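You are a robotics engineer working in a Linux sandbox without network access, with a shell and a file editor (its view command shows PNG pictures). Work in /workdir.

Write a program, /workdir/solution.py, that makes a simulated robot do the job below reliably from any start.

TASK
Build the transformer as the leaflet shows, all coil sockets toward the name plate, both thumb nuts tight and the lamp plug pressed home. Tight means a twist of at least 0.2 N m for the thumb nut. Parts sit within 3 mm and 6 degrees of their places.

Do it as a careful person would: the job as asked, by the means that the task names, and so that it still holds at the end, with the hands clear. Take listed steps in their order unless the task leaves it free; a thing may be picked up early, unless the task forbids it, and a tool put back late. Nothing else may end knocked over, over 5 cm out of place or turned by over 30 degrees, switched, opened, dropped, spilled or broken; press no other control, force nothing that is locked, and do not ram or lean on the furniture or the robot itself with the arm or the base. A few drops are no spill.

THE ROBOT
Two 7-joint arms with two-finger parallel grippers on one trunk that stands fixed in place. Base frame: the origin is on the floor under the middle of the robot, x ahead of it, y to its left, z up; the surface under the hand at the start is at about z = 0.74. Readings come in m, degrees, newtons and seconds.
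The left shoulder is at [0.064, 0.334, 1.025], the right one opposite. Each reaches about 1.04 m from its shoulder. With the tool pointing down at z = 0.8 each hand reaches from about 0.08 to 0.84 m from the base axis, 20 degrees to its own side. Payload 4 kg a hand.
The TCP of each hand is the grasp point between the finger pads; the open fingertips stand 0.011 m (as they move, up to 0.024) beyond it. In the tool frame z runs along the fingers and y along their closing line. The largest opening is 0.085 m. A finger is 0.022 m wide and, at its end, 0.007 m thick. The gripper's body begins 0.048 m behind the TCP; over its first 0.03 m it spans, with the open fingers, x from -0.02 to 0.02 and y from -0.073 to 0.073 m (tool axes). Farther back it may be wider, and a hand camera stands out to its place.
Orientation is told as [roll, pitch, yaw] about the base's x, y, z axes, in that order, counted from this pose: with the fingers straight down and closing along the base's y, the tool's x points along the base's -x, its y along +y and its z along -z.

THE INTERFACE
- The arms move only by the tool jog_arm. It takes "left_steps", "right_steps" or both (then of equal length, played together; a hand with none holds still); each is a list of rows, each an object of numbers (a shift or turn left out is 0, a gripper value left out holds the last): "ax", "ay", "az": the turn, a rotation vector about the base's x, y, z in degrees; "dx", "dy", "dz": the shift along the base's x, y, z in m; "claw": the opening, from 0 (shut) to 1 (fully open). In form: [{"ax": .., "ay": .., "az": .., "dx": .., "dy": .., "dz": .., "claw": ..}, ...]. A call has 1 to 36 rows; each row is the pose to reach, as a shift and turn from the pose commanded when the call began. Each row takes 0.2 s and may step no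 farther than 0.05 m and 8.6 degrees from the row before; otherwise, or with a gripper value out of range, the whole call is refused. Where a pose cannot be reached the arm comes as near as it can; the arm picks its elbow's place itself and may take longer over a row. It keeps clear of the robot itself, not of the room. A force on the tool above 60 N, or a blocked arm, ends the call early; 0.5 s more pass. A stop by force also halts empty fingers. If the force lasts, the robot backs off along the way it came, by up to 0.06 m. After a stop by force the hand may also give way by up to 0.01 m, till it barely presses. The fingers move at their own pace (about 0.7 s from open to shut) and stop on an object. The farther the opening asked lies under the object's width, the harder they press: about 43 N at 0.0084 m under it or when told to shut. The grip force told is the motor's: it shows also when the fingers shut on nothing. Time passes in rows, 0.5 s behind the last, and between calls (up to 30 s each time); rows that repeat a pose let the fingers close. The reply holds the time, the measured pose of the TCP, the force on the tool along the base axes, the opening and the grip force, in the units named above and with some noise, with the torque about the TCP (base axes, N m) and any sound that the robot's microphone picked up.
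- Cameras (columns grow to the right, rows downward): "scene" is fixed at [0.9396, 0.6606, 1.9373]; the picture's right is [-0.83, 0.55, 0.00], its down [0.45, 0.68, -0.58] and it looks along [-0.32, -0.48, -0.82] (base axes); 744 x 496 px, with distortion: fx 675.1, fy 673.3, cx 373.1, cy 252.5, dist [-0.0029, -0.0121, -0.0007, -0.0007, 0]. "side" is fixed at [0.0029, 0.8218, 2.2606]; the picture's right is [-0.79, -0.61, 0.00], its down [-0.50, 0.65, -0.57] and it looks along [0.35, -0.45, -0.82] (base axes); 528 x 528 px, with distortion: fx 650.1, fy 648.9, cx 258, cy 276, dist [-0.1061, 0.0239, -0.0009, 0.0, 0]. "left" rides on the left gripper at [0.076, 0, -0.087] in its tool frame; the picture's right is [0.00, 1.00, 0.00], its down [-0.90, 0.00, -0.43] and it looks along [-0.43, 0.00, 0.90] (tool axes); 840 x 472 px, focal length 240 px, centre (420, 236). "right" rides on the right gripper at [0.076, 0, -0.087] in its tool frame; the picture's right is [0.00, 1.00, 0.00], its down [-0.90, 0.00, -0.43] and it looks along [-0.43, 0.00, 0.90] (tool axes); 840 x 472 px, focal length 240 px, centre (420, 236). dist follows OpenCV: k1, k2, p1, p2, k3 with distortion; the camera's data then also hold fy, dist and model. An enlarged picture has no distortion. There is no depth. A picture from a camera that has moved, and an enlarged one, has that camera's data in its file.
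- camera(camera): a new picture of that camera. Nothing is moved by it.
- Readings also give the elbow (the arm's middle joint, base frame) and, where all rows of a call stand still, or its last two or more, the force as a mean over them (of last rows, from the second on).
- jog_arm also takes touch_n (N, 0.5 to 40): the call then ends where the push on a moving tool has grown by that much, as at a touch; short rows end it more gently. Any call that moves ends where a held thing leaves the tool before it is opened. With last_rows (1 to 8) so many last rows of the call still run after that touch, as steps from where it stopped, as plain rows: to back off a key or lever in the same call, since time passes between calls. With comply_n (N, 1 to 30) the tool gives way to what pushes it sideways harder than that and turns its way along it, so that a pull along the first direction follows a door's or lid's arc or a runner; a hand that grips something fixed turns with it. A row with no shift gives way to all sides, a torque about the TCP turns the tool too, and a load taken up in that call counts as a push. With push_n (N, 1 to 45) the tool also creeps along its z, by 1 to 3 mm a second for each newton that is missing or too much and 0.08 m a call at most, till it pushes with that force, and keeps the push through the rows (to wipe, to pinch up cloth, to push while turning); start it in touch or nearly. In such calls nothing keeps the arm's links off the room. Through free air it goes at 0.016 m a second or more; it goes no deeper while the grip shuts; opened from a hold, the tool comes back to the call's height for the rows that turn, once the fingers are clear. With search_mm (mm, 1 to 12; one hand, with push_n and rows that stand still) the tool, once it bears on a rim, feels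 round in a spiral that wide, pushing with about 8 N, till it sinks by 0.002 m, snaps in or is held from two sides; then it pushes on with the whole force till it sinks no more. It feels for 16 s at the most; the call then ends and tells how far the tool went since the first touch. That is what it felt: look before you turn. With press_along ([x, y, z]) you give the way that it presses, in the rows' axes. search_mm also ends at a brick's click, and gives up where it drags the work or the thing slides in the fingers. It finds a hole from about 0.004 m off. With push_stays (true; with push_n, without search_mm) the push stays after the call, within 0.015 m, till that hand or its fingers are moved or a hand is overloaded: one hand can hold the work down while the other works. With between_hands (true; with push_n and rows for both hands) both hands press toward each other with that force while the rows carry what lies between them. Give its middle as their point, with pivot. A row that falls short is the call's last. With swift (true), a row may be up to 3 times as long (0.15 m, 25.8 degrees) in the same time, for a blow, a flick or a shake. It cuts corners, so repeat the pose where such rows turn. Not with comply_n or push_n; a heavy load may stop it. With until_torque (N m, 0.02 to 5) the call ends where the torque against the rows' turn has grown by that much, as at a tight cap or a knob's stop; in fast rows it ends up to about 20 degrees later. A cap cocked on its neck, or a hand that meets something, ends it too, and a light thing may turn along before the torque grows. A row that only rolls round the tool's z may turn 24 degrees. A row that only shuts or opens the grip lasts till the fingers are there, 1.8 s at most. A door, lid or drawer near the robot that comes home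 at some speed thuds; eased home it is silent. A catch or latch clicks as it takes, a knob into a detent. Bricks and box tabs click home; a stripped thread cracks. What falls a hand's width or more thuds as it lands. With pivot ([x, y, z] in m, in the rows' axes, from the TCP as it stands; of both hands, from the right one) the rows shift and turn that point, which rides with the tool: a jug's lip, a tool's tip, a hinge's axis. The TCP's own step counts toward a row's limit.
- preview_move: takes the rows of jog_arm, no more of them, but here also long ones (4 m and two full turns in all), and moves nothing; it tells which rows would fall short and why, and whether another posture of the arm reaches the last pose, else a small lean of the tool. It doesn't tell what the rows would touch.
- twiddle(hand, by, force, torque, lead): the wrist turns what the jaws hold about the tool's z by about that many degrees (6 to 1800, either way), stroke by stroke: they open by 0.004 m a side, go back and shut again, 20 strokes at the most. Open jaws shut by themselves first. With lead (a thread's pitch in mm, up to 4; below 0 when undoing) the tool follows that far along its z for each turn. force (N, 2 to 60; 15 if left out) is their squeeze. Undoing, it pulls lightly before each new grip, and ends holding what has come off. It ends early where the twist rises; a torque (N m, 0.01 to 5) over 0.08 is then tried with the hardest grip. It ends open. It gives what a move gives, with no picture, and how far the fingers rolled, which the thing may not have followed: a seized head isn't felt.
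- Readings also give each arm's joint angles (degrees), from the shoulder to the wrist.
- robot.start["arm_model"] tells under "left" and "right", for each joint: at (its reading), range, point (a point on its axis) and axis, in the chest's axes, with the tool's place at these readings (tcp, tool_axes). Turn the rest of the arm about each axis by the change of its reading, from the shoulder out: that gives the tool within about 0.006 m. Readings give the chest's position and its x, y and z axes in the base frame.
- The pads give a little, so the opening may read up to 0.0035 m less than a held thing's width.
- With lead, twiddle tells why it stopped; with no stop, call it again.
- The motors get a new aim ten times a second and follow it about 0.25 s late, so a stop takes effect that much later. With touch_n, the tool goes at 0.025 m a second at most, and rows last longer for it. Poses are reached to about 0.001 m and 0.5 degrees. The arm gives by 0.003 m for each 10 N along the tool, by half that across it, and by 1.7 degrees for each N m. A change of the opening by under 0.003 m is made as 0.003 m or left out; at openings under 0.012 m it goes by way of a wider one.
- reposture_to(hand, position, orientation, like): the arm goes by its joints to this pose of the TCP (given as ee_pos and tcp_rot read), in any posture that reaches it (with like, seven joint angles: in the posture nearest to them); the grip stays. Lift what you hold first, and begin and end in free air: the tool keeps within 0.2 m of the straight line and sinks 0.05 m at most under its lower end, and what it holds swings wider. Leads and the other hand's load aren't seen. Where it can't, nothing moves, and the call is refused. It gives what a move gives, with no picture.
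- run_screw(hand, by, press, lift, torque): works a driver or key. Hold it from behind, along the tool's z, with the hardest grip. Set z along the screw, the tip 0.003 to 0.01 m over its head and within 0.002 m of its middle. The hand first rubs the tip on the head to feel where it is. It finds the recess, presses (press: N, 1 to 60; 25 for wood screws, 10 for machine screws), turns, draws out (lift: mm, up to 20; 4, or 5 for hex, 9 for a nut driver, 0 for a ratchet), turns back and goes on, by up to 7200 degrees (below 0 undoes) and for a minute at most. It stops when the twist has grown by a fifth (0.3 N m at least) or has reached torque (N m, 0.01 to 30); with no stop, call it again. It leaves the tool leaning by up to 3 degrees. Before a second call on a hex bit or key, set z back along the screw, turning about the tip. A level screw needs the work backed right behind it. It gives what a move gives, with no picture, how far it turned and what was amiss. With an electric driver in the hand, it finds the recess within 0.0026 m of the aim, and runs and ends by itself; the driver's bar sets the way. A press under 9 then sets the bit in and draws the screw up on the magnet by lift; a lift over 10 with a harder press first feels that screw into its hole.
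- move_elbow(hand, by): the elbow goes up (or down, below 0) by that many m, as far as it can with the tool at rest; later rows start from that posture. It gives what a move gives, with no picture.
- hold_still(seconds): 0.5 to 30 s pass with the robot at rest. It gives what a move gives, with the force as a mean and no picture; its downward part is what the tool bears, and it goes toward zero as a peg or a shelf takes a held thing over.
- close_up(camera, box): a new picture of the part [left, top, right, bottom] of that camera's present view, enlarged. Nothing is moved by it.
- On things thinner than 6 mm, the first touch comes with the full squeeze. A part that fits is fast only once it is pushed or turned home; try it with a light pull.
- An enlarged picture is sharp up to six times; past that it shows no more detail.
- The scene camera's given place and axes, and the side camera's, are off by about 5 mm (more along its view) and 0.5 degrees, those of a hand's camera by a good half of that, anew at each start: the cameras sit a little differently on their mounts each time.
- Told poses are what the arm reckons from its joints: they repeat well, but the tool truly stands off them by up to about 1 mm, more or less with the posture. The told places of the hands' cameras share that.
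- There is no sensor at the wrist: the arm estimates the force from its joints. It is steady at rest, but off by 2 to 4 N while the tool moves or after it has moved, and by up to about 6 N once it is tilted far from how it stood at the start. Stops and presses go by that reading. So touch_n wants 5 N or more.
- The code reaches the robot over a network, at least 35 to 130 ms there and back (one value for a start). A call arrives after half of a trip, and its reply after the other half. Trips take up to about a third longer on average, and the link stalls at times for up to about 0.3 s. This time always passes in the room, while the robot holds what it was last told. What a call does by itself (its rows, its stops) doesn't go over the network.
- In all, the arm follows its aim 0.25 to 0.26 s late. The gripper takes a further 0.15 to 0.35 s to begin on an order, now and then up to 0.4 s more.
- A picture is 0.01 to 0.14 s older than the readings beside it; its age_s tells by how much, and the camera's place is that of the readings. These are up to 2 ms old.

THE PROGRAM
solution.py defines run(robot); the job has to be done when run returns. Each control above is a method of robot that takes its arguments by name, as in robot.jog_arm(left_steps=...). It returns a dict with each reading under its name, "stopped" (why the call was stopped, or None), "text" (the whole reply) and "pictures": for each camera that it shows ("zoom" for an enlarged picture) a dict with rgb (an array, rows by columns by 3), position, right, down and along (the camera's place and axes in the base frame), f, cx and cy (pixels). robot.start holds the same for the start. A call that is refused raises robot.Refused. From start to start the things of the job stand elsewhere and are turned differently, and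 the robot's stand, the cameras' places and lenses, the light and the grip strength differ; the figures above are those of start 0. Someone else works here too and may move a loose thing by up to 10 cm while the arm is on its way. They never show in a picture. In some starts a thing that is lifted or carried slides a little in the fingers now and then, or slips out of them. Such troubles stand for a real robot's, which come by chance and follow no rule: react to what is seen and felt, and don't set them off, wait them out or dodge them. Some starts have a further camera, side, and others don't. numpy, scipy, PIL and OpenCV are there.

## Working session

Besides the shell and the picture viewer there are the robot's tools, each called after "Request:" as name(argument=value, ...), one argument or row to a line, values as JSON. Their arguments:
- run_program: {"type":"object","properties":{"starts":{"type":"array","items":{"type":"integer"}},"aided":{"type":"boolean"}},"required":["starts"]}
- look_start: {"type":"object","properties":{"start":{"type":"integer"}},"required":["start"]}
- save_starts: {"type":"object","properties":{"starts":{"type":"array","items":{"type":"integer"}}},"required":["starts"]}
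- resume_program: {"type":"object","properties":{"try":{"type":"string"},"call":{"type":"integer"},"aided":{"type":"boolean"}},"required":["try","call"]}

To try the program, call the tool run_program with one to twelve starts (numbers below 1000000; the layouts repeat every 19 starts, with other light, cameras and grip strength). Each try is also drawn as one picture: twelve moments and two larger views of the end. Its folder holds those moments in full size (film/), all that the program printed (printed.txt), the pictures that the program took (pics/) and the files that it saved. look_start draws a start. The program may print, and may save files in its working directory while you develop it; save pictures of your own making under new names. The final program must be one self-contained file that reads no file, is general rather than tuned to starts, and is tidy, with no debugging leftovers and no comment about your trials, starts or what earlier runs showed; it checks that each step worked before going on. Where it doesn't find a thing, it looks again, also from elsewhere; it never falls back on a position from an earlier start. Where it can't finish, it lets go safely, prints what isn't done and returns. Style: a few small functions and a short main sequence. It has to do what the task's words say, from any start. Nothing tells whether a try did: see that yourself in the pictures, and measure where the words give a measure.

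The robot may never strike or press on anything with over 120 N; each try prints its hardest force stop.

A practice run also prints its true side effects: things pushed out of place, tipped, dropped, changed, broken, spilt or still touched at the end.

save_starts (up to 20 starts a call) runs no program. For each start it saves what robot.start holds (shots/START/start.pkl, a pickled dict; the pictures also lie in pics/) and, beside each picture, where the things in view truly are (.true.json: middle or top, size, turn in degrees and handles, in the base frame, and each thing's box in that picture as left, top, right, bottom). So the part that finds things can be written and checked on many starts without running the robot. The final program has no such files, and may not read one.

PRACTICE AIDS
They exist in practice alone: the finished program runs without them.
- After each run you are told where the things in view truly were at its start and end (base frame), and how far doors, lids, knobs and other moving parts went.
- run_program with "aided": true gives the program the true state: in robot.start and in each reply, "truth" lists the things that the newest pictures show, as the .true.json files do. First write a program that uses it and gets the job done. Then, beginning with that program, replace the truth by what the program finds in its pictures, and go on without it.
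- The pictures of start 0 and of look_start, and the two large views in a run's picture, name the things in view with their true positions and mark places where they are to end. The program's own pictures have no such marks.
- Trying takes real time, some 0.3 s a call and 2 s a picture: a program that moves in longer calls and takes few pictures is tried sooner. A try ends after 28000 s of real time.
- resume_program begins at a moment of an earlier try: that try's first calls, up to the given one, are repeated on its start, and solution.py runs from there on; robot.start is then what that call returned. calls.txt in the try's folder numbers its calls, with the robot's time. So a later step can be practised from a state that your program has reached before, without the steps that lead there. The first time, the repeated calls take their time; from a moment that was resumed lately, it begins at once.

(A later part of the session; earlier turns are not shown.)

```bash
cd /workdir && cat src/7_work.py
```

```text
# ---------------------------------------------------------------- handling parts

# How far a part may be off where it is expected: in mm along x, y and z, and in degrees about them.
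ON_TABLE, ASLANT, IN_SEAT = (4, 4, 0.3, 0.1, 0.1, 5), (5, 5, 5, 9, 9, 6), (1.5, 1.5, 2, 1.5, 1.5, 2)
HELD, SLID, SHIFTED = (0.15, 0.15, 0.15, 0.3, 0.3, 0.3), (0.15, 0.15, 1.5, 0.3, 0.3, 0.3), (2, 0.3, 2, 0.4, 4, 0.4)
GOOD_FIT, PLAIN_EVIDENCE = 0.44, 60
QUARTERS = (0, 90, 180, 270)
DOWNWARD = [0, 0, -1]
TWIST = 0.35
SHOULDER = 0.02  # the height of the plug's body
GIVE = 0.15 * MM  # how far the arm gives across the tool for each newton


def close_look(arm, shape, pose):
    return arm.look(carry(pose, shape.middle + 1.3 * (shape.skin - shape.middle)))


def inspect(bench, arm, name):
    """Measures a loose part from close by; wide pictures may have taken one of its sides for another."""
    shape, pose = STEPS[name].kind.shape, bench.loose[name]
    height = carry(pose, shape.skin)[:, 2].min() - arm.base[2, 3]
    if height < 0.004:  # each arm reckons the table's height a little differently
        pose = raised(pose, -height)
    guesses = [nudged(pose @ frame(shape.middle), np.r_[0 * Z, turn * Z]) @ frame(-shape.middle) for turn in QUARTERS]
    found = best_fit([close_look(arm, shape, pose)], shape, guesses, ON_TABLE, bench.things(arm, name))
    if found.quality < GOOD_FIT:
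        raise Setback(f"the {name} isn't where it was")
    bench.loose[name] = found.pose


def walk_round(bench, arm, middle, distance, points=None):
    """Pictures of a spot from four sides."""
    views = []
    for turn in QUARTERS:
        spot = tool(middle + distance * Z, heading(middle - arm.shoulder) + 45 + turn) @ frame(distance / 2 * X)
        bench.travel(arm, bench.clear(arm, spot), OPEN)
        views.append(arm.look(points))
    return views


def locate(bench, name, near):
    """Seeks a part round a point and measures how it lies there, as it may have fallen any way up."""
    kind = STEPS[name].kind
    arm = min(bench.arms, key=lambda arm: np.linalg.norm(near - arm.shoulder))
    things, foot = bench.things(arm, name), np.r_[near[:2], arm.base[2, 3]]
    corner = foot - CELL * np.r_[BLOCK[:2] / 2, 0.5]
    looks = colour_looks(walk_round(bench, arm, foot + 0.03 * Z, 0.16), arm.base, things)
    guesses = fill(kind, colour_field(looks, kind.colour, things, corner), corner)
    bench.loose[name] = guesses[0]
    views = walk_round(bench, arm, carry(guesses[0], kind.shape.middle), 0.08, around(guesses[0], kind.shape, 0.04))
    bench.loose[name], _, evidence = best_fit(views, kind.shape, guesses, ASLANT, things)
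    if evidence <= 0:
        bench.blanks.append((name, near))
        del bench.loose[name]
        raise Setback(f"the {name} isn't seen")


def lower(arm, goal, force=10):
    """Brings the hand down till it is at the goal or is held back; tells by how much it is still too high."""
    near = raised(goal, np.clip(arm.pose[2, 3] - goal[2, 3], 0, 0.005))
    arm.play(arm.line(arm.pose, near, 0.004) + arm.line(near, goal, 0.0015) + [goal] * 2, touch_n=force)
    return arm.pose[2, 3] - goal[2, 3]


def rise(arm, by):
    """Takes the hand straight up; after a push, the first call does little more than take the load off."""
    goal = arm.drawn_in(raised(arm.pose, by))
    for _ in range(2):
        if apart(arm.pose, goal)[0] > 0.003:
            arm.play(arm.line(arm.pose, goal, 0.01) + [goal] * 2)


def check_grip(name, grasp):
    """A hand that leans may hold the part a little cocked."""
    arm = grasp.arm
    if not (arm.grips(grasp.width) and -0.004 < arm.gap - grasp.width < 0.002 + 0.025 * abs(grasp.pose[2, 1])):
        raise Setback(f"the {name} isn't in the fingers")


def measure_hold(name, grasp, view):
    """How the part sits in the fingers: as it did, unless the picture clearly shows that it has slid down or shifted."""
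    shape, axes = STEPS[name].kind.shape, frame(turn=(heading(view.hand[:, 1]) - 90) * Z)
    guesses = [raised(inv(axes) @ view.hand @ grasp.hold, -slid) for slid in np.arange(0, 0.025, 0.004)]
    found = best_fit([view], shape, guesses[:1], HELD, axes=axes)
    for spread in (SLID, SHIFTED):
        other = best_fit([view], shape, guesses, spread, axes=axes)
        if other.evidence > max(found.evidence, 1.2 * found.evidence) + 5:
            found = other
    if found.quality < GOOD_FIT:
        raise Setback(f"the {name} isn't seen in the fingers")
    return grasp._replace(hold=inv(view.hand) @ axes @ found.pose)


def on_base(arm, pose):
    return (abs(carry(inv(arm.base), pose[:3, 3])[:2]) < (0.045, 0.09)).all()


def drag(bench, name):
    """Draws a part that can't be taken out into the open, or off its edge, with the fingertips on top of it."""
    arm, at, shift = plan_drag(bench, name)
    bench.travel(arm, raised(at, 0.025), TIPS_GAP)
    lower(arm, raised(at, -0.01), 5)
    arm.play(arm.line(arm.pose, frame(shift) @ arm.pose, 0.003), push_n=6, press_along=DOWNWARD)
    rise(arm, 0.04)
    locate(bench, name, at[:3, 3] + shift)


def size_up(bench, name):
    """Looks at a loose part from over the grasp that it calls for; gives that grasp and where to put the part."""
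    rests, watcher = STEPS[name].kind.rests, None
    for looks in range(6):
        grasp, goal = plan(bench, name, bench.loose[name], rests) or (None, None)
        if grasp and looks and (looks > 2 or grasp.arm is watcher[0] and apart(grasp.pose, watcher[1])[1] < 30):
            return grasp, goal
        if looks and not grasp:
            drag(bench, name)
        watcher = (grasp or plan_drag(bench, name))[:2]
        bench.travel(watcher[0], bench.clear(watcher[0], raised(watcher[1], 0.07)), OPEN)
        inspect(bench, watcher[0], name)
    raise Setback(f"no good grasp is found for the {name}")


def pick(bench, name):
    """Takes a loose part up; gives the grasp and the pose that it is to be put in."""
    bench.trail = bench.loose[name][:3, 3]
    grasp, goal = size_up(bench, name)
    arm, pose = grasp.arm, bench.loose[name]
    bench.travel(arm, raised(grasp.pose, 0.035), opening(bench, name, grasp, pose, grasp.pose))
    bench.misses.append(grasp.pose)
    if lower(arm, grasp.pose) > 0.002:
        raise Setback(f"the fingers met something on the way to the {name}")
    arm.set_gap(grasp.width - 0.011)
    check_grip(name, grasp)
    bench.misses.pop()
    miss = inv(arm.pose) @ grasp.pose  # the pads take the part along only across their own plane
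    grasp = grasp._replace(hold=frame(miss[:3, 3] * [1, 0, 1], turn_of(miss) * Y) @ grasp.hold)
    with suppress(Setback):  # the hold is measured again over the seat
        grasp = measure_hold(name, grasp, arm.look(carry(pose, STEPS[name].kind.shape.skin)))
    bench.held = name, grasp
    del bench.loose[name]
    rise(arm, 0.035 + STEPS[name].slide * MM * on_base(arm, pose))
    check_grip(name, grasp)
    return grasp, goal


def release(bench, arm):
    arm.set_gap(min(OPEN, arm.gap + 0.009))
    if bench.held:
        bench.held, bench.trail = None, bench.held[1].arm.pose[:3, 3]
    rise(arm, 0.05)


def lay_down(bench, name, grasp, goal):
    """Puts the held part on the table."""
    arm, at = grasp.arm, goal @ inv(grasp.hold)
    bench.travel(arm, raised(at, 0.033), load=[(STEPS[name].kind.shape, grasp.hold)])
    lower(arm, raised(at, -0.001))
    release(bench, arm)
    bench.loose[name] = goal


def around(pose, shape, margin=0.05):
    """Points that a picture must hold to show a thing with its surroundings."""
    return carry(pose, np.vstack([shape.skin, shape.middle + margin * np.r_[np.eye(3), -np.eye(3)]]))


def footing(bench, arm, name, view, covers):
    """The base's pose by this picture; for the plug, the pose that goes with the coil whose sockets take it."""
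    if STEPS[name].kind is not PLUG:
        return base_as_seen(bench, arm, view, covers)
    others = [thing for thing in bench.standing(arm) if thing[0] is not YELLOW.shape] + covers
    found = fit_pose([view], YELLOW.shape, arm.base @ bench.built["yellow coil"], (1, 1, 0.5, 0.3, 0.5, 1.5), others)
    return found.pose @ inv(seat_of("yellow coil"))


def hover(bench, name, seat):
    """Brings the held part just over the way into its seat, by eye; gives the hand's pose with the part home."""
    grasp, step = bench.held[1], STEPS[name]
    arm, shape = grasp.arm, step.kind.shape
    aside = -0.03 * X * (step.kind is PLUG)  # else the plug would hide its sockets
    bench.travel(arm, frame(aside + (step.slide * MM + 0.03) * Z) @ seat @ inv(grasp.hold), load=[(shape, grasp.hold)])
    view = arm.look(np.vstack([around(seat, shape), carry(arm.pose @ grasp.hold, shape.skin)]))
    grasp = measure_hold(name, grasp, view)
    bench.held = name, grasp
    at = footing(bench, arm, name, view, [(shape, view.hand @ grasp.hold)]) @ inv(arm.base) @ seat @ inv(grasp.hold)
    arm.go(raised(at, step.slide * MM + 0.006), 0.008)
    return at


def insert(bench, name, seat):
    """Slides the held part into its seat as far as a light push takes it, and lets go."""
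    grasp, step = bench.held[1], STEPS[name]
    arm = grasp.arm
    for _ in range(3):
        at = hover(bench, name, seat)
        end = at[2, 3] + step.proud * MM
        lower(arm, raised(at, 0.003 if step.proud else -0.003), 18)
        if arm.pose[2, 3] > end + 0.002 and arm.grips(grasp.width):
            arm.play([arm.pose] * 3, push_n=15, press_along=DOWNWARD, search_mm=4)
        check_grip(name, grasp)
        if arm.pose[2, 3] < end + 0.0025:
            return release(bench, arm)
        rise(arm, at[2, 3] + step.slide * MM + 0.02 - arm.pose[2, 3])
    raise Setback(f"the {name} doesn't go into its place")


def fetch(bench, name):
    """Takes a loose part to its seat, by way of free spots where it has to be taken anew."""
    for _ in range(5):
        grasp, goal = pick(bench, name)
        if on_base(grasp.arm, goal):
            return insert(bench, name, goal)
        lay_down(bench, name, grasp, goal)
    raise Setback(f"the {name} doesn't come to lie right")


def see_in_seat(bench, arm, name):
    """Looks at a part's seat from two sides; gives the part's pose in the base's axes, or None if it isn't there."""
    step, seat, views = STEPS[name], arm.base @ seat_of(name), []
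    shape = step.kind.shape
    for yaw in sorted((120, 240), key=lambda yaw: apart(tool(seat[:3, 3], yaw), arm.pose)[1]):
        bench.travel(arm, bench.clear(arm, tool(carry(seat, (shape.high + 0.055) * Z), yaw)), OPEN)
        view = arm.look(around(seat, shape))
        view.pose = arm.base @ inv(footing(bench, arm, name, view, [(shape, seat)])) @ view.pose
        views.append(view)
    guesses = [raised(seat, up * MM) for up in range(0, step.slide + 1, 5)]
    found = best_fit(views, shape, guesses, IN_SEAT, bench.standing(arm))
    aslant = best_fit(views, shape, guesses, ASLANT, bench.standing(arm))
    if aslant.evidence > 1.15 * max(found.evidence, PLAIN_EVIDENCE):
        found = aslant
    return inv(arm.base) @ found.pose if found.evidence > PLAIN_EVIDENCE else None


def screw_down(bench, arm, pose):
    """Turns a nut that sits on its stud till it is tight."""
    point, _, width = NUT.pinches[0]
    at = tool(carry(arm.base @ pose, point + (fingertip(width) - BITE) * Z), heading(arm.to_wrist(arm.base @ pose)) + 240)
    bench.travel(arm, raised(at, 0.03), width + 0.012)
    if lower(arm, at) > 0.002:
        raise Setback("the fingers met something on the way to the nut")
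    for _ in range(6):
        stopped = arm.call("twiddle", hand=arm.name, by=900, lead=1, torque=TWIST)
        if stopped:
            break
    rise(arm, 0.05)
    if "torque asked for" not in (stopped or ""):
        raise Setback(f"the nut doesn't get tight: {stopped}")


def press_home(bench, arm, pose):
    """Presses on the plug's shoulders, with a finger on either side of the bulb, harder and harder till it snaps in."""
    gap = 0.02
    at = tool(carry(arm.base @ pose, (SHOULDER + fingertip(gap)) * Z), 180)
    bench.travel(arm, raised(at, 0.03), gap)
    lower(arm, raised(at, -0.003), 6)
    for force in range(20, 46, 5):
        straight = frame(GIVE * arm.read("ft_force") * [1, 1, 0]) @ arm.pose
        if arm.play([straight] * 10, push_n=force, press_along=DOWNWARD) or "snap" in arm.state["text"]:
            break
    else:
        arm.play([raised(arm.pose, -0.0025)] * 5)
    rise(arm, 0.04)


def sits_right(name, pose, proud=0):
    """Whether a part is in line with its seat and stands out of it by no more than so many mm."""
    if pose is None:
        return False
    off = inv(seat_of(name)) @ pose
    in_line = np.linalg.norm(off[:2, 3]) < 0.002 and apart(LEVEL, off)[1] < (7 if proud else 4)
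    return in_line and -3 < off[2, 3] / MM < proud + 2.5


def build_in(bench, name):
    """Brings a part to its seat, fastens it if it is a nut or the plug, and checks by eye that it sits right."""
    step = STEPS[name]
    for _ in range(3):
        if name in bench.loose:
            fetch(bench, name)
        arm = min(bench.arms, key=lambda arm: arm.parked)
        pose = see_in_seat(bench, arm, name)
        if step.proud and sits_right(name, pose, step.proud):
            (press_home if step.kind is PLUG else screw_down)(bench, arm, pose)
            pose = see_in_seat(bench, arm, name)
        if sits_right(name, pose):
            bench.built[name] = pose
            return
        if not sits_right(name, pose, step.proud):
            near, bench.trail = bench.trail, arm.base[:3, 3]
            find_again(bench, name, near)
    raise Setback(f"the {name} doesn't sit right")


def free_hands(bench):
    """Lays down what a hand still holds, turning it as little as possible, and takes the hands up from where they are."""
    if bench.held and bench.held[1].arm.grips(bench.held[1].width):
        name, grasp = bench.held
        spots = [spot for rest in STEPS[name].kind.rests for spot in stages(bench, name, rest) if can_put(bench, name, grasp, spot)]
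        if not spots:
            raise Setback(f"there is no free spot for the {name}")
        lay_down(bench, name, grasp, min(spots, key=lambda spot: apart(spot, grasp.arm.pose @ grasp.hold)[1]))
    for arm in bench.arms:
        if not arm.parked:
            release(bench, arm)


def find_again(bench, name, near):
    """Locates a part that was lost. The bar may have hit the yoke, which nothing holds yet."""
    locate(bench, name, near)
    if name == "clamp bar":
        bench.built.pop("yoke", None)
        persist(bench, "yoke")


def recover(bench, name, aside):
    """Frees the hands and looks the table over. A part that isn't found there is then sought in its seat."""
    free_hands(bench)
    look_again(bench, name, aside)
    if name in bench.loose:
        find_again(bench, name, carry(bench.loose[name], STEPS[name].kind.shape.middle))


def persist(bench, name):
    """Builds a part in, beginning anew after a setback."""
    for aside in (None,) + 3 * VIEWPOINTS:
        try:
            if aside:
                recover(bench, name, aside)
            return build_in(bench, name)
        except Setback as setback:
            print(f"{name}: {setback}")
    raise Setback(f"the {name} can't be built in")


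def withdraw(bench):
    """Empties the hands and takes them out of the way."""
    for _ in range(3):
        try:
            if bench.held:
                free_hands(bench)
            for arm in bench.arms:
                bench.park(arm)
            return
        except Setback as setback:
            print(setback)


def run(robot):
    bench = Bench(robot)
    try:
        take_stock(bench)
        for name in STEPS:
            persist(bench, name)
    except Setback as setback:
        print(f"{setback}; not done:", ", ".join(name for name in STEPS if name not in bench.built))
    withdraw(bench)
```

```bash
cd /workdir && cat dev/log.py dev/drop.py dev/sum.sh dev/st.sh dev/pd.py; ls runs/027_start58 | head -20
```

```text
# ---- dev logging
import pickle, time, json, warnings; warnings.simplefilter("ignore")
np.set_printoptions(precision=2,suppress=True,linewidth=220)
_LOG=open('log.txt','w'); _N=[0]; _T0=time.time(); _SAVE=[True]
def log(*a):
    print(*a,file=_LOG,flush=True)
def ps(T): return f"{(T[:3,3]*1000).round(1)} {Rotation.from_matrix(T[:3,:3]).as_euler('xyz',degrees=True).round(2)}"
def tp(T): return ps(T@DOWN)
_call=Arm.call
def call(self,control,**k):
    r=_call(self,control,**k); _N[0]+=1
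    rows=k.get(self.name+'_steps'); opt={a:b for a,b in k.items() if not a.endswith('_steps') and a not in('like','position','orientation')}
    extra=[l for l in self.state['text'].split('\n') if not l.startswith(('t:','left_','right_','chest','left joints','right joints','stops so far'))]
    log(f"  #{_N[0]} t{self.state['t']} {self.name[0]} {control[:4]}{len(rows) if rows else ''} {opt or ''} -> {tp(self.pose)} F{self.read('ft_force')} M{self.read('moment')} g{self.gap*1000:.1f}/{self.read('finger_force')} q{self.read('joint angles').round().astype(int).tolist()} L{self.leeway(self.read('elbow')):.2f}",*[e[:150] for e in extra],'|S' if r else '')
    return r
Arm.call=call
_look=Arm.look
def look(self,points=None):
    v=_look(self,points); _N[0]+=1; v.n=_N[0]; log(f"  #{_N[0]} look {self.name} f={v.f:.0f}"); return v
Arm.look=look
def overlay(sight,x,img=None):
    view,shape,place,covers=sight; pose,eye=place(x),view.pose[:3,3]
    img=np.ascontiguousarray(view.rgb[:,:,::-1].astype(np.uint8)) if img is None else img
    seen=np.flatnonzero(shape.seen_from(carry(inv(pose),eye)))
    for cover,at in covers: seen=seen[~cover.hides(carry(inv(at)@pose,shape.points[seen]),carry(inv(at),eye))]
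    for u in view.pixels(carry(pose,shape.points[seen])):
        if abs(u).max()<5000: cv2.circle(img,(int(round(u[0]*8)),int(round(u[1]*8))),7,(255,0,255),-1,cv2.LINE_AA,3)
    return img
def sname(shape):
    for n,v in globals().items():
        if v is shape or isinstance(v,Kind) and v.shape is shape: return n
    return 'X'
_fit=fit; _BEST={}
def fit(sights,spread):
    t=time.time(); x,q=_fit(sights,spread)
    if _QUIET[0]: return x,q
    log(f"     fit {'+'.join(sname(s.shape) for s in sights)} q={q:.2f} x={x} n={len(gather(sights,x,0.5)[0])} {time.time()-t:.1f}s")
    for s in sights:
        key=f"f{getattr(s.view,'n',0):03d}_{sname(s.shape)}"
        if _SAVE[0] and q>=_BEST.get(key,0)-0.03: _BEST[key]=q; cv2.imwrite(key+'.jpg',overlay(s,x),[1,90])
    return x,q

_plan=plan; _D=[0]
def plan(bench,name,pose,rests):
    t=time.time(); _D[0]+=1
    try: r=_plan(bench,name,pose,rests)
    finally: _D[0]-=1
    if not _D[0]: log(f"   plan {name} at {ps(pose)}:",r and f"{r[0].arm.name} w{r[0].width*1000:.0f} {tp(r[0].pose)} -> {tp(r[1]@inv(r[0].hold))}",f"{time.time()-t:.1f}s")
    return r
_fp=find_parts
def find_parts(bench,arm,views,sought=None):
    pickle.dump([(v.rgb.astype(np.uint8),v.f,v.centre,v.hand,v.pose) for v in views]+[arm.base,bench.leaflet,bench.built,sought],open(f'survey{_N[0]}.pkl','wb')); _fp(bench,arm,views,sought)
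    log('   found',{n[:7]:(carry(p,STEPS[n].kind.shape.middle)*1000).round().astype(int).tolist() for n,p in bench.loose.items()})

def print(*a,file=None,flush=False,_p=print):
    if file is None: _p('>>',*a,file=_LOG,flush=True)
    _p(*a,file=file,flush=flush)
_REC=[]
_fit_pose=fit_pose
def fit_pose(views,shape,pose,spread,covers=(),axes=LEVEL):
    r=_fit_pose(views,shape,pose,spread,covers,axes); view=views[0]
    _REC.append(dict(n=view.n,f=view.f,centre=view.centre,hand=view.hand,pose=view.pose,gap=view.gap,shape=sname(shape),guess=pose,spread=spread,covers=[(sname(s),p) for s,p in covers],axes=axes,result=tuple(r),
        more=[dict(n=v.n,f=v.f,centre=v.centre,hand=v.hand,pose=v.pose,gap=v.gap) for v in views[1:]]))
    _ALL.append(r); return r
_ALL=[]; _best_fit=best_fit; _QUIET=[0]
def best_fit(views,shape,guesses,spread,covers=(),axes=LEVEL):
    _ALL.clear(); _QUIET[0]=1; t=time.time()
    try: r=_best_fit(views,shape,guesses,spread,covers,axes)
    finally: _QUIET[0]=0
    other=max([f.evidence for f in _ALL if apart(f.pose,r.pose)[1]>20 or apart(f.pose,r.pose)[0]>.003],default=-999)
    k=[i for i,f in enumerate(_ALL) if f is r][0]
    log(f"     best {sname(shape)} of {len(guesses)} #{k} q={r.quality:.2f} e={r.evidence:.0f}/{other:.0f} {ps(r.pose)} d={(carry(r.pose,shape.middle)-carry(guesses[0],shape.middle))*1000} {time.time()-t:.1f}s")
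    for v in views: cv2.imwrite(f"f{v.n:03d}_{sname(shape)}.jpg",overlay(Sight(v,shape,lambda x:axes@r.pose,[v.fingers,*covers]),0),[1,90])
    pickle.dump(_REC,open('fits.pkl','wb')); return r
_look2=Arm.look
def look(self,points=None):
    v=_look2(self,points); v.gap=self.gap; cv2.imwrite(f'v{v.n:03d}.png',v.rgb[:,:,::-1].astype(np.uint8),[16,1]); return v
Arm.look=look
def checkpoint(b):
    d=dict(arms=[{k:v for k,v in vars(a).items() if k!='robot'} for a in b.arms],bench={k:v for k,v in vars(b).items() if k not in('arms','held')},n=_N[0],
           held=b.held and (b.held[0],b.arms.index(b.held[1].arm),tuple(b.held[1][1:])))
    pickle.dump(d,open(f'ck{_N[0]}.pkl','wb')); log('checkpoint',_N[0])
def restore(robot):
    d=pickle.loads(_CK); b=Bench.__new__(Bench); vars(b).update(d['bench']); b.arms=[]; _N[0]=d['n']
    for v in d['arms']:
        a=Arm.__new__(Arm); vars(a).update(v); a.robot=robot; b.arms.append(a)
        if a.name+'_ee_pos' in robot.start: a.state=robot.start
    b.held=d['held'] and (d['held'][0],Grasp(b.arms[d['held'][1]],*d['held'][2]))
    return b

_bi=build_in
def build_in(b,n):
    log('==',n); checkpoint(b); _bi(b,n); log('built',n,ps(b.built[n]))
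_sis=see_in_seat
def see_in_seat(b,a,n):
    r=_sis(b,a,n); log('   in seat',None if r is None else ps(inv(seat_of(n))@r)); return r

_Bench_init=Bench.__init__; _TR={}
def _binit(self,robot):
    class Spy:
        Refused=robot.Refused; start=robot.start
        def __getattr__(s,k):
            def f(**a):
                r=getattr(robot,k)(**a)
                for t in r.get('truth') or []:
                    if isinstance(t,dict):
                        key=t['name']; val=(tuple(round(c*1000) for c in t.get('centre',())),t.get('yaw'),tuple(round(c*1000) for c in t.get('size',())))
                        if val not in _TR.setdefault(key,set()): _TR[key].add(val); log('       truth',key,*val,{k:v for k,v in t.items() if k not in('name','centre','yaw','size','box')} or '')
                return r
            return f
    _Bench_init(self,Spy())
Bench.__init__=_binit

_cf=colour_field
def colour_field(looks,colour,things,corner):
    t=time.time(); r=_cf(looks,colour,things,corner)
    pickle.dump(dict(views=[dict(n=v.n,f=v.f,centre=v.centre,hand=v.hand,pose=v.pose,gap=v.gap) for v,_,_ in looks],colour=colour,things=[(sname(s),p) for s,p in things],corner=corner),open(f'field{_N[0]}.pkl','wb'))
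    log(f'   field{_N[0]} {colour} views {len(looks)} max {r.max():.2f} {time.time()-t:.1f}s'); return r
_fill=fill
def fill(kind,field,corner):
    shape=kind.shape; t=time.time(); r=_fill(kind,field,corner); log(f'   fill {sname(shape)} n={len(r)} {ps(r[0]@frame(shape.middle))} {time.time()-t:.1f}s'); return r

# ---- dev: let parts go on the way, mostly near the base
_DROP={}; _RNG=[None]; _ARMED=[None]
_hover=hover
def hover(b,name,seat):
    if _RNG[0] is None: _RNG[0]=np.random.default_rng(int(b.arms[0].wide['rgb'].astype(int).sum())%100000+_SEED)
    if name not in _DROP:
        _DROP[name]=1
        if _RNG[0].random()<_P: _ARMED[0]=b
    return _hover(b,name,seat)
_follow=Arm.follow
def follow(self,poses,gap=None):
    b=_ARMED[0]
    if b is None or b.held[1].arm is not self: return _follow(self,poses,gap)
    _ARMED[0]=None; rng=_RNG[0]
    loc=np.array([carry(inv(self.base),p[:3,3]) for p in poses])
    near=np.flatnonzero((abs(loc[:,0]+.007)<.075)&(abs(loc[:,1])<.125))
    k=int(rng.choice(near)) if len(near) and rng.random()<.85 else int(rng.integers(len(poses)))
    k=max(k-2,1); w=b.held[1].width
    if k>22: _follow(self,poses[:k-8],gap); poses=poses[k-8:]; k=8
    start=self.pose; rows=[]
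    for i,p in enumerate(poses[:k+4]+poses[:k+4][-1:]*3):
        m=np.r_[p[:3,3]-start[:3,3],turn_of(p@inv(start))]; rows.append(dict(zip(("dx","dy","dz","ax","ay","az"),m.tolist())))
        if i>=k: rows[-1]['claw']=min(1,(w+.015)/OPEN)
    log('DROP',b.held[0],'at',(carry(inv(self.base),poses[min(k+2,len(poses)-1)][:3,3])*1000).round())
    self.call('jog_arm',**{self.name+'_steps':rows}); self.set_gap(min(OPEN,w+.015))
    raise Setback('dev drop')
Arm.follow=follow
_P=0.5; _SEED=2
#!/bin/bash
for d in /workdir/runs/$1_*; do echo "--- $(basename $d) $(grep -E '^  #.* t[0-9]' $d/log.txt | tail -1 | cut -d' ' -f3-4) built $(grep -c '^built' $d/log.txt)"; grep -E "^>>|\|S" $d/log.txt | grep -v "torque asked" | sed -E 's/ q\[[^]]*\]//; s/ M\[[^]]*\]//; s/the force on the tool changed.*/touch/' | cut -c1-${2:-230}; done
#!/bin/bash
# st.sh dir from-pattern n truthname [occurrence]
awk -v p="$2" -v k="${5:-1}" '$0~p{c++} c>=k' /workdir/runs/$1/log.txt | grep -E "^DROP|^>>|best |plan |touch_n|push_n|truth ($4)|in seat|^built|^==|field|fill" | sed -E "s/ q\[[^]]*\]//; s/ M\[[^]]*\]//; s/; the commanded.*//; s/ +/ /g; s/\[ /[/g; s/ d=\[.*//; s/'foot_top_z': //; s/ stopped in.*/ STOP/; s/ L[-0-9.]+//" | cut -c1-150 | head -$3
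# pd.py dir name : plan from the last checkpoint
from replay import *
import re
g=load(); d='/workdir/runs/'+sys.argv[1]; name=sys.argv[2]; np.set_printoptions(precision=2,suppress=True)
cks=sorted(glob.glob(d+'/ck*.pkl'),key=lambda f:int(re.findall(r'ck(\d+)',f)[0]))
if len(sys.argv)>3: cks=[d+f'/ck{sys.argv[3]}.pkl']
for ck in cks[::-1]:
    D=pickle.load(open(ck,'rb'))
    if name in D['bench']['loose']: break
b=g['Bench'].__new__(g['Bench']); vars(b).update(D['bench']); b.arms=[]
for v in D['arms']:
    a=g['Arm'].__new__(g['Arm']); vars(a).update(v); b.arms.append(a)
inv=np.linalg.inv; print(ck,'part',(inv(b.arms[0].base)@b.loose[name])[:3,3]*1000,'leaflet',(inv(b.arms[0].base)@b.leaflet)[:3,3]*1000)
t=time.time(); r=g['plan'](b,name,b.loose[name],g['STEPS'][name].kind.rests); print('plan',bool(r),round(time.time()-t,1))
t=time.time()
try: a,at,s=g['plan_drag'](b,name); print(a.name,at[:3,3]*1000,at[:3,2],at[:3,1],s*1000,round(time.time()-t,1))
except Exception as e: print(repr(e))
for k in range(5):
    try: a,at,s=g['plan_drag'](b,name)
    except Exception as e: print(repr(e)); break
    b.loose[name]=g['frame'](s)@b.loose[name]; r=g['plan'](b,name,b.loose[name],g['STEPS'][name].kind.rests); print(' drag',a.name,(s*1000).round(),bool(r))
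    if r: break
calls.txt
ck114.pkl
ck162.pkl
ck232.pkl
ck250.pkl
ck306.pkl
ck31.pkl
ck327.pkl
ck347.pkl
ck398.pkl
ck471.pkl
ck544.pkl
ck59.pkl
ck599.pkl
ck650.pkl
ck654.pkl
ck752.pkl
ck756.pkl
ck774.pkl
ck833.pkl
```

```bash
cd /workdir && grep -n "" runs/027_start58/printed.txt | tail -150 | cut -c1-220 | head -150
```

```text
1:core: the left hand didn't get through: stopped in row 17 (left hand): the held thing left the tool; the commanded pose is now the measured one
2:red coil: dev drop
3:red coil: the left hand didn't get through: stopped in row 6 (left hand): the held thing left the tool; the commanded pose is now the measured one
4:green coil: dev drop
5:yoke: dev drop
6:yoke: the yoke isn't in the fingers
7:yoke: the fingers met something on the way to the yoke
8:clamp bar: dev drop
9:clamp bar: the left hand didn't get through: it fell short
10:left nut: dev drop
11:left nut: the left nut doesn't go into its place
12:left nut: there is no free spot for the left nut
13:left nut: there is no free spot for the left nut
14:left nut: there is no free spot for the left nut
15:left nut: there is no free spot for the left nut
16:left nut: there is no free spot for the left nut
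17:left nut: there is no free spot for the left nut
18:left nut: there is no free spot for the left nut
19:left nut: there is no free spot for the left nut
20:the left nut can't be built in; not done: left nut, right nut, lamp plug
21:there is no free spot for the left nut
22:there is no free spot for the left nut
23:there is no free spot for the left nut
```

```bash
cd /workdir && awk '/^DROP left nut/{c=1} c' runs/027_start58/log.txt | sed -E "s/ q\[[^]]*\]//; s/ M\[[^]]*\]//; s/; the commanded.*//; s/ +/ /g; s/\[ /[/g; s/'foot_top_z': //; s/ L[-0-9.]+//" | grep -vE "look (left|right)|truth (tf )?(core|red|green|yellow|yoke|clamp|base|hold|leaf)" | tail -95 | cut -c1-200
```

```text
 #864 t2071.5 l jog_8 -> [505.1 57.9 809.1] [-0.4 59.8 89.4] F[-1.7 -1.8 -0.4] g34.5/0.0 
 plan left nut at [505.1 45.7 750.5] [90. 90. 0.]: left w26 [505.1 20.5 764.7] [0. -45. 90.] -> [495.1 28.6 763.3] [-0. 45. -135.] 0.5s
 #865 t2074.1 l jog_4 -> [505.3 50.3 817.7] [-0.4 37.6 89.7] F[-0.9 -1. 0.6] g85.2/0.1 
 #866 t2076.0 l jog_7 -> [505.1 31.4 832.9] [-0.3 -15. 90.3] F[-0.5 0.4 1.6] g85.2/0.0 
 #867 t2078.2 l jog_8 -> [504.8 20.7 839.1] [-0.2 -44.8 90.2] F[0.4 -0.8 1. ] g85.2/0.0 
 best NUT of 4 #0 q=0.84 e=67/28 [508.1 46. 750.4] [178.09 89.98 87.72] d=[2.94 0.3 -0.11] 0.3s
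 plan left nut at [508.1 46. 750.4] [178.09 89.98 87.72]: left w26 [507.9 20.8 764.6] [0. -45. 89.63] -> [495.1 28.6 763.3] [-0. 45.02 -135. ] 0.5s
 #869 t2081.5 l jog_9 -> [508.4 20.5 799.6] [-0.2 -45.3 89.7] F[0.6 -0.7 0.9] g44.5/0.1 
 #870 t2084.8 l jog_14 {'touch_n': 10} -> [507.8 21.1 765. ] [0.3 -45. 89.4] F[0.3 -0.1 1.4] g44.5/0.0 
 truth thumb nut (510, 39, 753) -179.0 (26, 26, 14) {'tilt': 90, [0.737, 0.768]}
 #871 t2086.8 l jog_4 -> [507.9 21.1 765.2] [0.3 -45. 89.4] F[0.6 -0.2 1.7] g25.2/37.3 
 best NUT of 1 #0 q=0.75 e=63/-999 [49.2 -510.2 749.9] [-34.1 89.62 145.91] d=[0.13 0.04 0.68] 0.0s
 best NUT of 7 #1 q=0.82 e=64/-8 [49.1 -510.1 750.3] [-92.47 89.78 87.57] d=[0.04 0.08 1.03] 0.3s
 best NUT of 7 #0 q=0.89 e=47/-6 [51. -510.2 748.3] [-1.99 83.64 178.01] d=[1.99 -0.02 -0.18] 0.4s
 truth thumb nut (510, 40, 787) -179.0 (26, 26, 14) {'tilt': 90, [0.772, 0.803]}
 #873 t2089.5 l jog_6 -> [507.8 21. 799.8] [0.3 -45. 89.4] F[-0.3 -0.5 -0.8] g25.2/37.4 
 truth thumb nut (501, 26, 783) 179.0 (26, 26, 14) {'tilt': 41, [0.768, 0.798]}
 #874 t2093.2 l jog_14 -> [500.6 25.5 804.7] [0. 4.3 163.6] F[0.2 0.1 1.3] g25.2/36.7 
 truth thumb nut (506, 38, 779) -123.0 (26, 26, 14) {'tilt': 1, [0.772, 0.786]}
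 #875 t2096.3 l jog_13 -> [494.4 28.4 796.1] [0.3 45. -134.8] F[0. -0.6 0.4] g25.2/37.1 
 #876 t2097.1 l jog_1 -> [494.4 28.3 796.1] [0.3 45. -134.8] F[0. -0.6 0.3] g25.2/37.4 
 truth thumb nut (507, 39, 747) -123.0 (26, 26, 14) {'tilt': 1, [0.74, 0.754]}
 #877 t2100.5 l jog_14 {'touch_n': 10} -> [495.9 28.9 764.2] [-0.4 44.7 -135.3] F[1. 0.5 5.8] g25.2/37.5 
 truth thumb nut (507, 38, 747) -123.0 (26, 26, 14) {'tilt': 0, [0.74, 0.754]}
 #878 t2102.7 l jog_4 -> [495.9 28.9 764.2] [-0.4 44.5 -135.4] F[1.4 0.2 2.1] g34.5/0.1 
 #879 t2104.8 l jog_8 -> [495.6 29.1 811.9] [-0.4 44.5 -135.4] F[0. -0.4 -0.7] g34.5/0.1 
 plan left nut at [505.1 38.7 738.1] [0. 0. 45.]: left w26 [505.1 38.7 765.1] [0. 0. -135.] -> [635.5 120.5 879.2] [0.02 -0.16 149.92] 0.2s
 #880 t2109.0 l move {'hand': 'left', 'by': 0.3} -> [495.8 29. 812.1] [-0.4 44.6 -135.4] F[-0.5 -0.8 0.7] g34.5/0.0 left hand out of reach, approached as far as the arm can: row 1 
 #881 t2111.8 l jog_7 -> [495.3 29. 1089.6] [-0.3 44.6 -134.9] F[-0.4 -1. 1.3] g34.5/0.1 
 #882 t2114.1 l jog_5 -> [480.8 199.7 1090.9] [-0.3 44.6 -134.9] F[-0.4 -0.3 -0.3] g34.5/0.0 
 #883 t2120.0 l repo {'hand': 'left'} -> [480.1 200. 1090.3] [0.1 -0. -179.9] F[-0.2 -1.7 1. ] g34.5/0.1 
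 #884 t2125.0 l jog_18 -> [505. 38.9 834.6] [-0.2 -0.2 -135.1] F[0.2 -0.7 1.8] g85.2/0.1 
 #885 t2126.2 l jog_3 -> [504.9 38.9 834.8] [-0.1 -0.2 -135.1] F[0.2 -0.9 2. ] g85.2/0.0 
 best NUT of 4 #0 q=0.74 e=56/56 [508.9 39.9 738.2] [0. -0.01 44.63] d=[3.8 1.26 0.05] 0.2s
 plan left nut at [508.9 39.9 738.2] [0. -0.01 44.63]: left w26 [508.9 39.9 765.2] [0. 0. -135.37] -> [635.5 120.5 879.2] [0.02 -0.17 149.92] 0.2s
 #887 t2129.2 l jog_7 -> [509.2 39.9 800.3] [-0.1 0.3 -135.1] F[-1.3 -0.4 1.7] g43.9/0.1 
 #888 t2132.6 l jog_14 {'touch_n': 10} -> [508.7 39.2 765.4] [-0.1 -0.2 -135.6] F[0.6 0.3 1.6] g43.9/0.1 
 truth thumb nut (509, 37, 747) -122.0 (26, 26, 14) {'tilt': 0, [0.74, 0.754]}
 #889 t2134.6 l jog_4 -> [508.7 39.1 765.6] [-0.1 -0.2 -135.6] F[0.8 0.2 2. ] g25.2/34.4 
 best NUT of 1 #0 q=0.32 e=-1/-999 [-396. 328.9 738. ] [0.14 -0.03 -179.99] d=[-0.05 0.1 -0.04] 0.1s
 best NUT of 7 #0 q=0.54 e=53/8 [-395.8 329. 742.5] [0.12 -0.16 -179.98] d=[0.13 0.14 4.46] 0.4s
 best NUT of 7 #0 q=0.88 e=62/8 [-393.5 328.9 739.6] [0.16 -1.81 179.96] d=[2.62 0.05 1.6 ] 0.3s
 truth thumb nut (509, 38, 782) -122.0 (26, 26, 14) {'tilt': 0, [0.775, 0.789]}
 #891 t2137.2 l jog_6 -> [508.9 39.9 800.1] [-0.1 -0.2 -135.6] F[0.5 0. 1.2] g25.2/35.0 
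 truth thumb nut (634, 122, 899) 164.0 (26, 26, 14) {'tilt': 0, [0.892, 0.906]}
 #892 t2141.6 l jog_18 -> [634.7 120.4 917.5] [0.1 -0.3 150.1] F[-0.3 -1.1 1.3] g25.2/34.9 
 best NUT of 1 #0 q=0.49 e=49/-999 [-494.8 -422.8 894.7] [-0.07 -0.11 -179.96] d=[0.1 0.02 0.01] 0.0s
 best NUT of 7 #1 q=0.50 e=45/10 [-494.7 -422.8 895.9] [-0.08 -0.12 -179.96] d=[0.17 -0.02 1.19] 0.3s
 best NUT of 7 #0 q=0.88 e=59/9 [-492.6 -422.9 892. ] [-0.01 -1.68 179.98] d=[2.44 -0.07 -2.74] 0.3s
 fit BASE+CORE+RED+GREEN+YELLOW+YOKE+BAR q=0.56 x=[1.81 0.68 0.29 -0.1 -0. 0.12] n=564 0.3s
 truth thumb nut (637, 124, 874) 164.0 (26, 26, 14) {'tilt': 0, [0.867, 0.882]}
 #894 t2144.7 l jog_7 -> [636.9 122.1 892.7] [0.1 -0.4 149.6] F[0.1 -0.8 1.3] g25.2/34.6 
 truth thumb nut (637, 123, 873) 164.0 (26, 26, 14) {'tilt': 0, [0.866, 0.88]}
 #895 t2147.0 l jog_9 {'touch_n': 18} -> [637.5 121.7 891.3] [0.1 -0.3 150.1] F[-0.6 -1.1 2.2] g25.2/35.5 stopped in row 8 (left hand): the force on the tool changed by as much as was asked
 truth thumb nut (635, 122, 867) 164.0 (26, 26, 14) {'tilt': 0, [0.86, 0.874]}
 #896 t2151.7 l jog_3 {'push_n': 15, 'press_along': [0, 0, -1], 'search_mm': 4} -> [635.1 121.1 885.2] [0.2 0.2 150. ] F[-0.7 -1. 2.8] g25.2/35.0 the left tool went since the first touch: [-0.0025, -0
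 truth thumb nut (635, 123, 889) 164.0 (26, 26, 14) {'tilt': 0, [0.882, 0.896]}
 #897 t2153.3 l jog_5 -> [635.4 121.2 906.9] [0.1 0.2 150. ] F[0.1 -0.2 0.8] g25.2/34.8 
 truth thumb nut (635, 122, 899) 164.0 (26, 26, 14) {'tilt': 0, [0.892, 0.906]}
 #898 t2155.0 l jog_6 -> [635.3 120.8 917.3] [0. -0.3 150. ] F[0.7 -0.8 2.9] g25.2/35.1 
 best NUT of 1 #0 q=0.51 e=56/-999 [-494.6 -423.8 894.6] [-0.01 -0.25 -179.93] d=[0.1 -0.01 -0. ] 0.1s
 best NUT of 7 #1 q=0.49 e=55/10 [-494.5 -423.9 895.4] [-0.03 -0.19 -179.93] d=[0.17 -0.07 0.71] 0.7s
 best NUT of 7 #0 q=0.86 e=58/10 [-492.6 -423.9 892. ] [0.02 -1.39 -179.99] d=[2.21 -0.12 -2.69] 0.9s
 fit BASE+CORE+RED+GREEN+YELLOW+YOKE+BAR q=0.57 x=[1.81 0.67 0.36 -0.1 -0.01 0.11] n=558 0.7s
 truth thumb nut (636, 123, 875) 164.0 (26, 26, 14) {'tilt': 1, [0.868, 0.883]}
 #900 t2158.2 l jog_6 -> [636.4 121. 893.4] [-0.2 -0.7 150. ] F[-0.5 -1.1 1. ] g25.2/34.7 
 #901 t2160.4 l jog_9 {'touch_n': 18} -> [637.4 121.7 891.2] [0.3 -0.5 149.9] F[0.2 -0.2 3. ] g25.2/35.1 stopped in row 8 (left hand): the force on the tool changed by as much as was asked
 #902 t2165.3 l jog_3 {'push_n': 15, 'press_along': [0, 0, -1], 'search_mm': 4} -> [634.8 121. 885.1] [0.2 -0.1 149.9] F[-0.2 -0.3 3.7] g25.2/34.5 the left tool went since the first touch: [-0.0027, -
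 truth thumb nut (635, 122, 889) 164.0 (26, 26, 14) {'tilt': 0, [0.882, 0.896]}
 #903 t2166.9 l jog_5 -> [635.3 120.9 907.6] [0.2 -0.1 149.9] F[-0.7 0.3 -0.6] g25.2/34.4 
 truth thumb nut (635, 123, 899) 164.0 (26, 26, 14) {'tilt': 1, [0.892, 0.906]}
 #904 t2168.6 l jog_6 -> [635.3 121.1 917.3] [0.1 -0.7 149.9] F[0.1 -1.1 2.2] g25.2/35.2 
 best NUT of 1 #0 q=0.55 e=57/-999 [-492.5 -425.3 894.8] [-0.14 0.04 -179.91] d=[0.22 -0.07 0.09] 0.0s
 best NUT of 7 #0 q=0.56 e=57/11 [-492.6 -425.3 894.3] [-0.15 -0.05 -179.9 ] d=[0.13 -0.05 -0.38] 0.3s
 best NUT of 7 #0 q=0.86 e=58/10 [-491. -425.4 892. ] [-0.05 -1.27 -179.96] d=[1.87 -0.08 -2.71] 0.3s
 fit BASE+CORE+RED+GREEN+YELLOW+YOKE+BAR q=0.58 x=[1.49 0.84 0.43 -0.1 -0.02 0.13] n=535 0.3s
 #906 t2171.6 l jog_6 -> [636.5 121.5 893.3] [0.1 -0.7 149.9] F[-0.4 -1.8 2.4] g25.2/34.9 
 #907 t2173.7 l jog_9 {'touch_n': 18} -> [636.8 121.5 891.3] [0.1 -0.7 149.9] F[-0.4 -1.2 2.8] g25.2/34.6 stopped in row 8 (left hand): the force on the tool changed by as much as was asked
 truth thumb nut (635, 122, 867) 165.0 (26, 26, 14) {'tilt': 0, [0.86, 0.874]}
 #908 t2178.6 l jog_3 {'push_n': 15, 'press_along': [0, 0, -1], 'search_mm': 4} -> [634.8 121. 885.3] [0.1 -0.3 149.9] F[-0.3 -0.3 2.9] g25.2/35.2 the left tool went since the first touch: [-0.002, -0
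 truth thumb nut (635, 122, 890) 165.0 (26, 26, 14) {'tilt': 0, [0.883, 0.897]}
 #909 t2180.1 l jog_5 -> [634.8 121.1 907.9] [0.1 -0.3 150. ] F[0.7 -0.9 1.4] g25.2/35.0 
>> left nut: the left nut doesn't go into its place
>> left nut: there is no free spot for the left nut
>> left nut: there is no free spot for the left nut
>> left nut: there is no free spot for the left nut
>> left nut: there is no free spot for the left nut
>> left nut: there is no free spot for the left nut
>> left nut: there is no free spot for the left nut
>> left nut: there is no free spot for the left nut
>> left nut: there is no free spot for the left nut
>> the left nut can't be built in; not done: left nut, right nut, lamp plug
>> there is no free spot for the left nut
>> there is no free spot for the left nut
>> there is no free spot for the left nut
```

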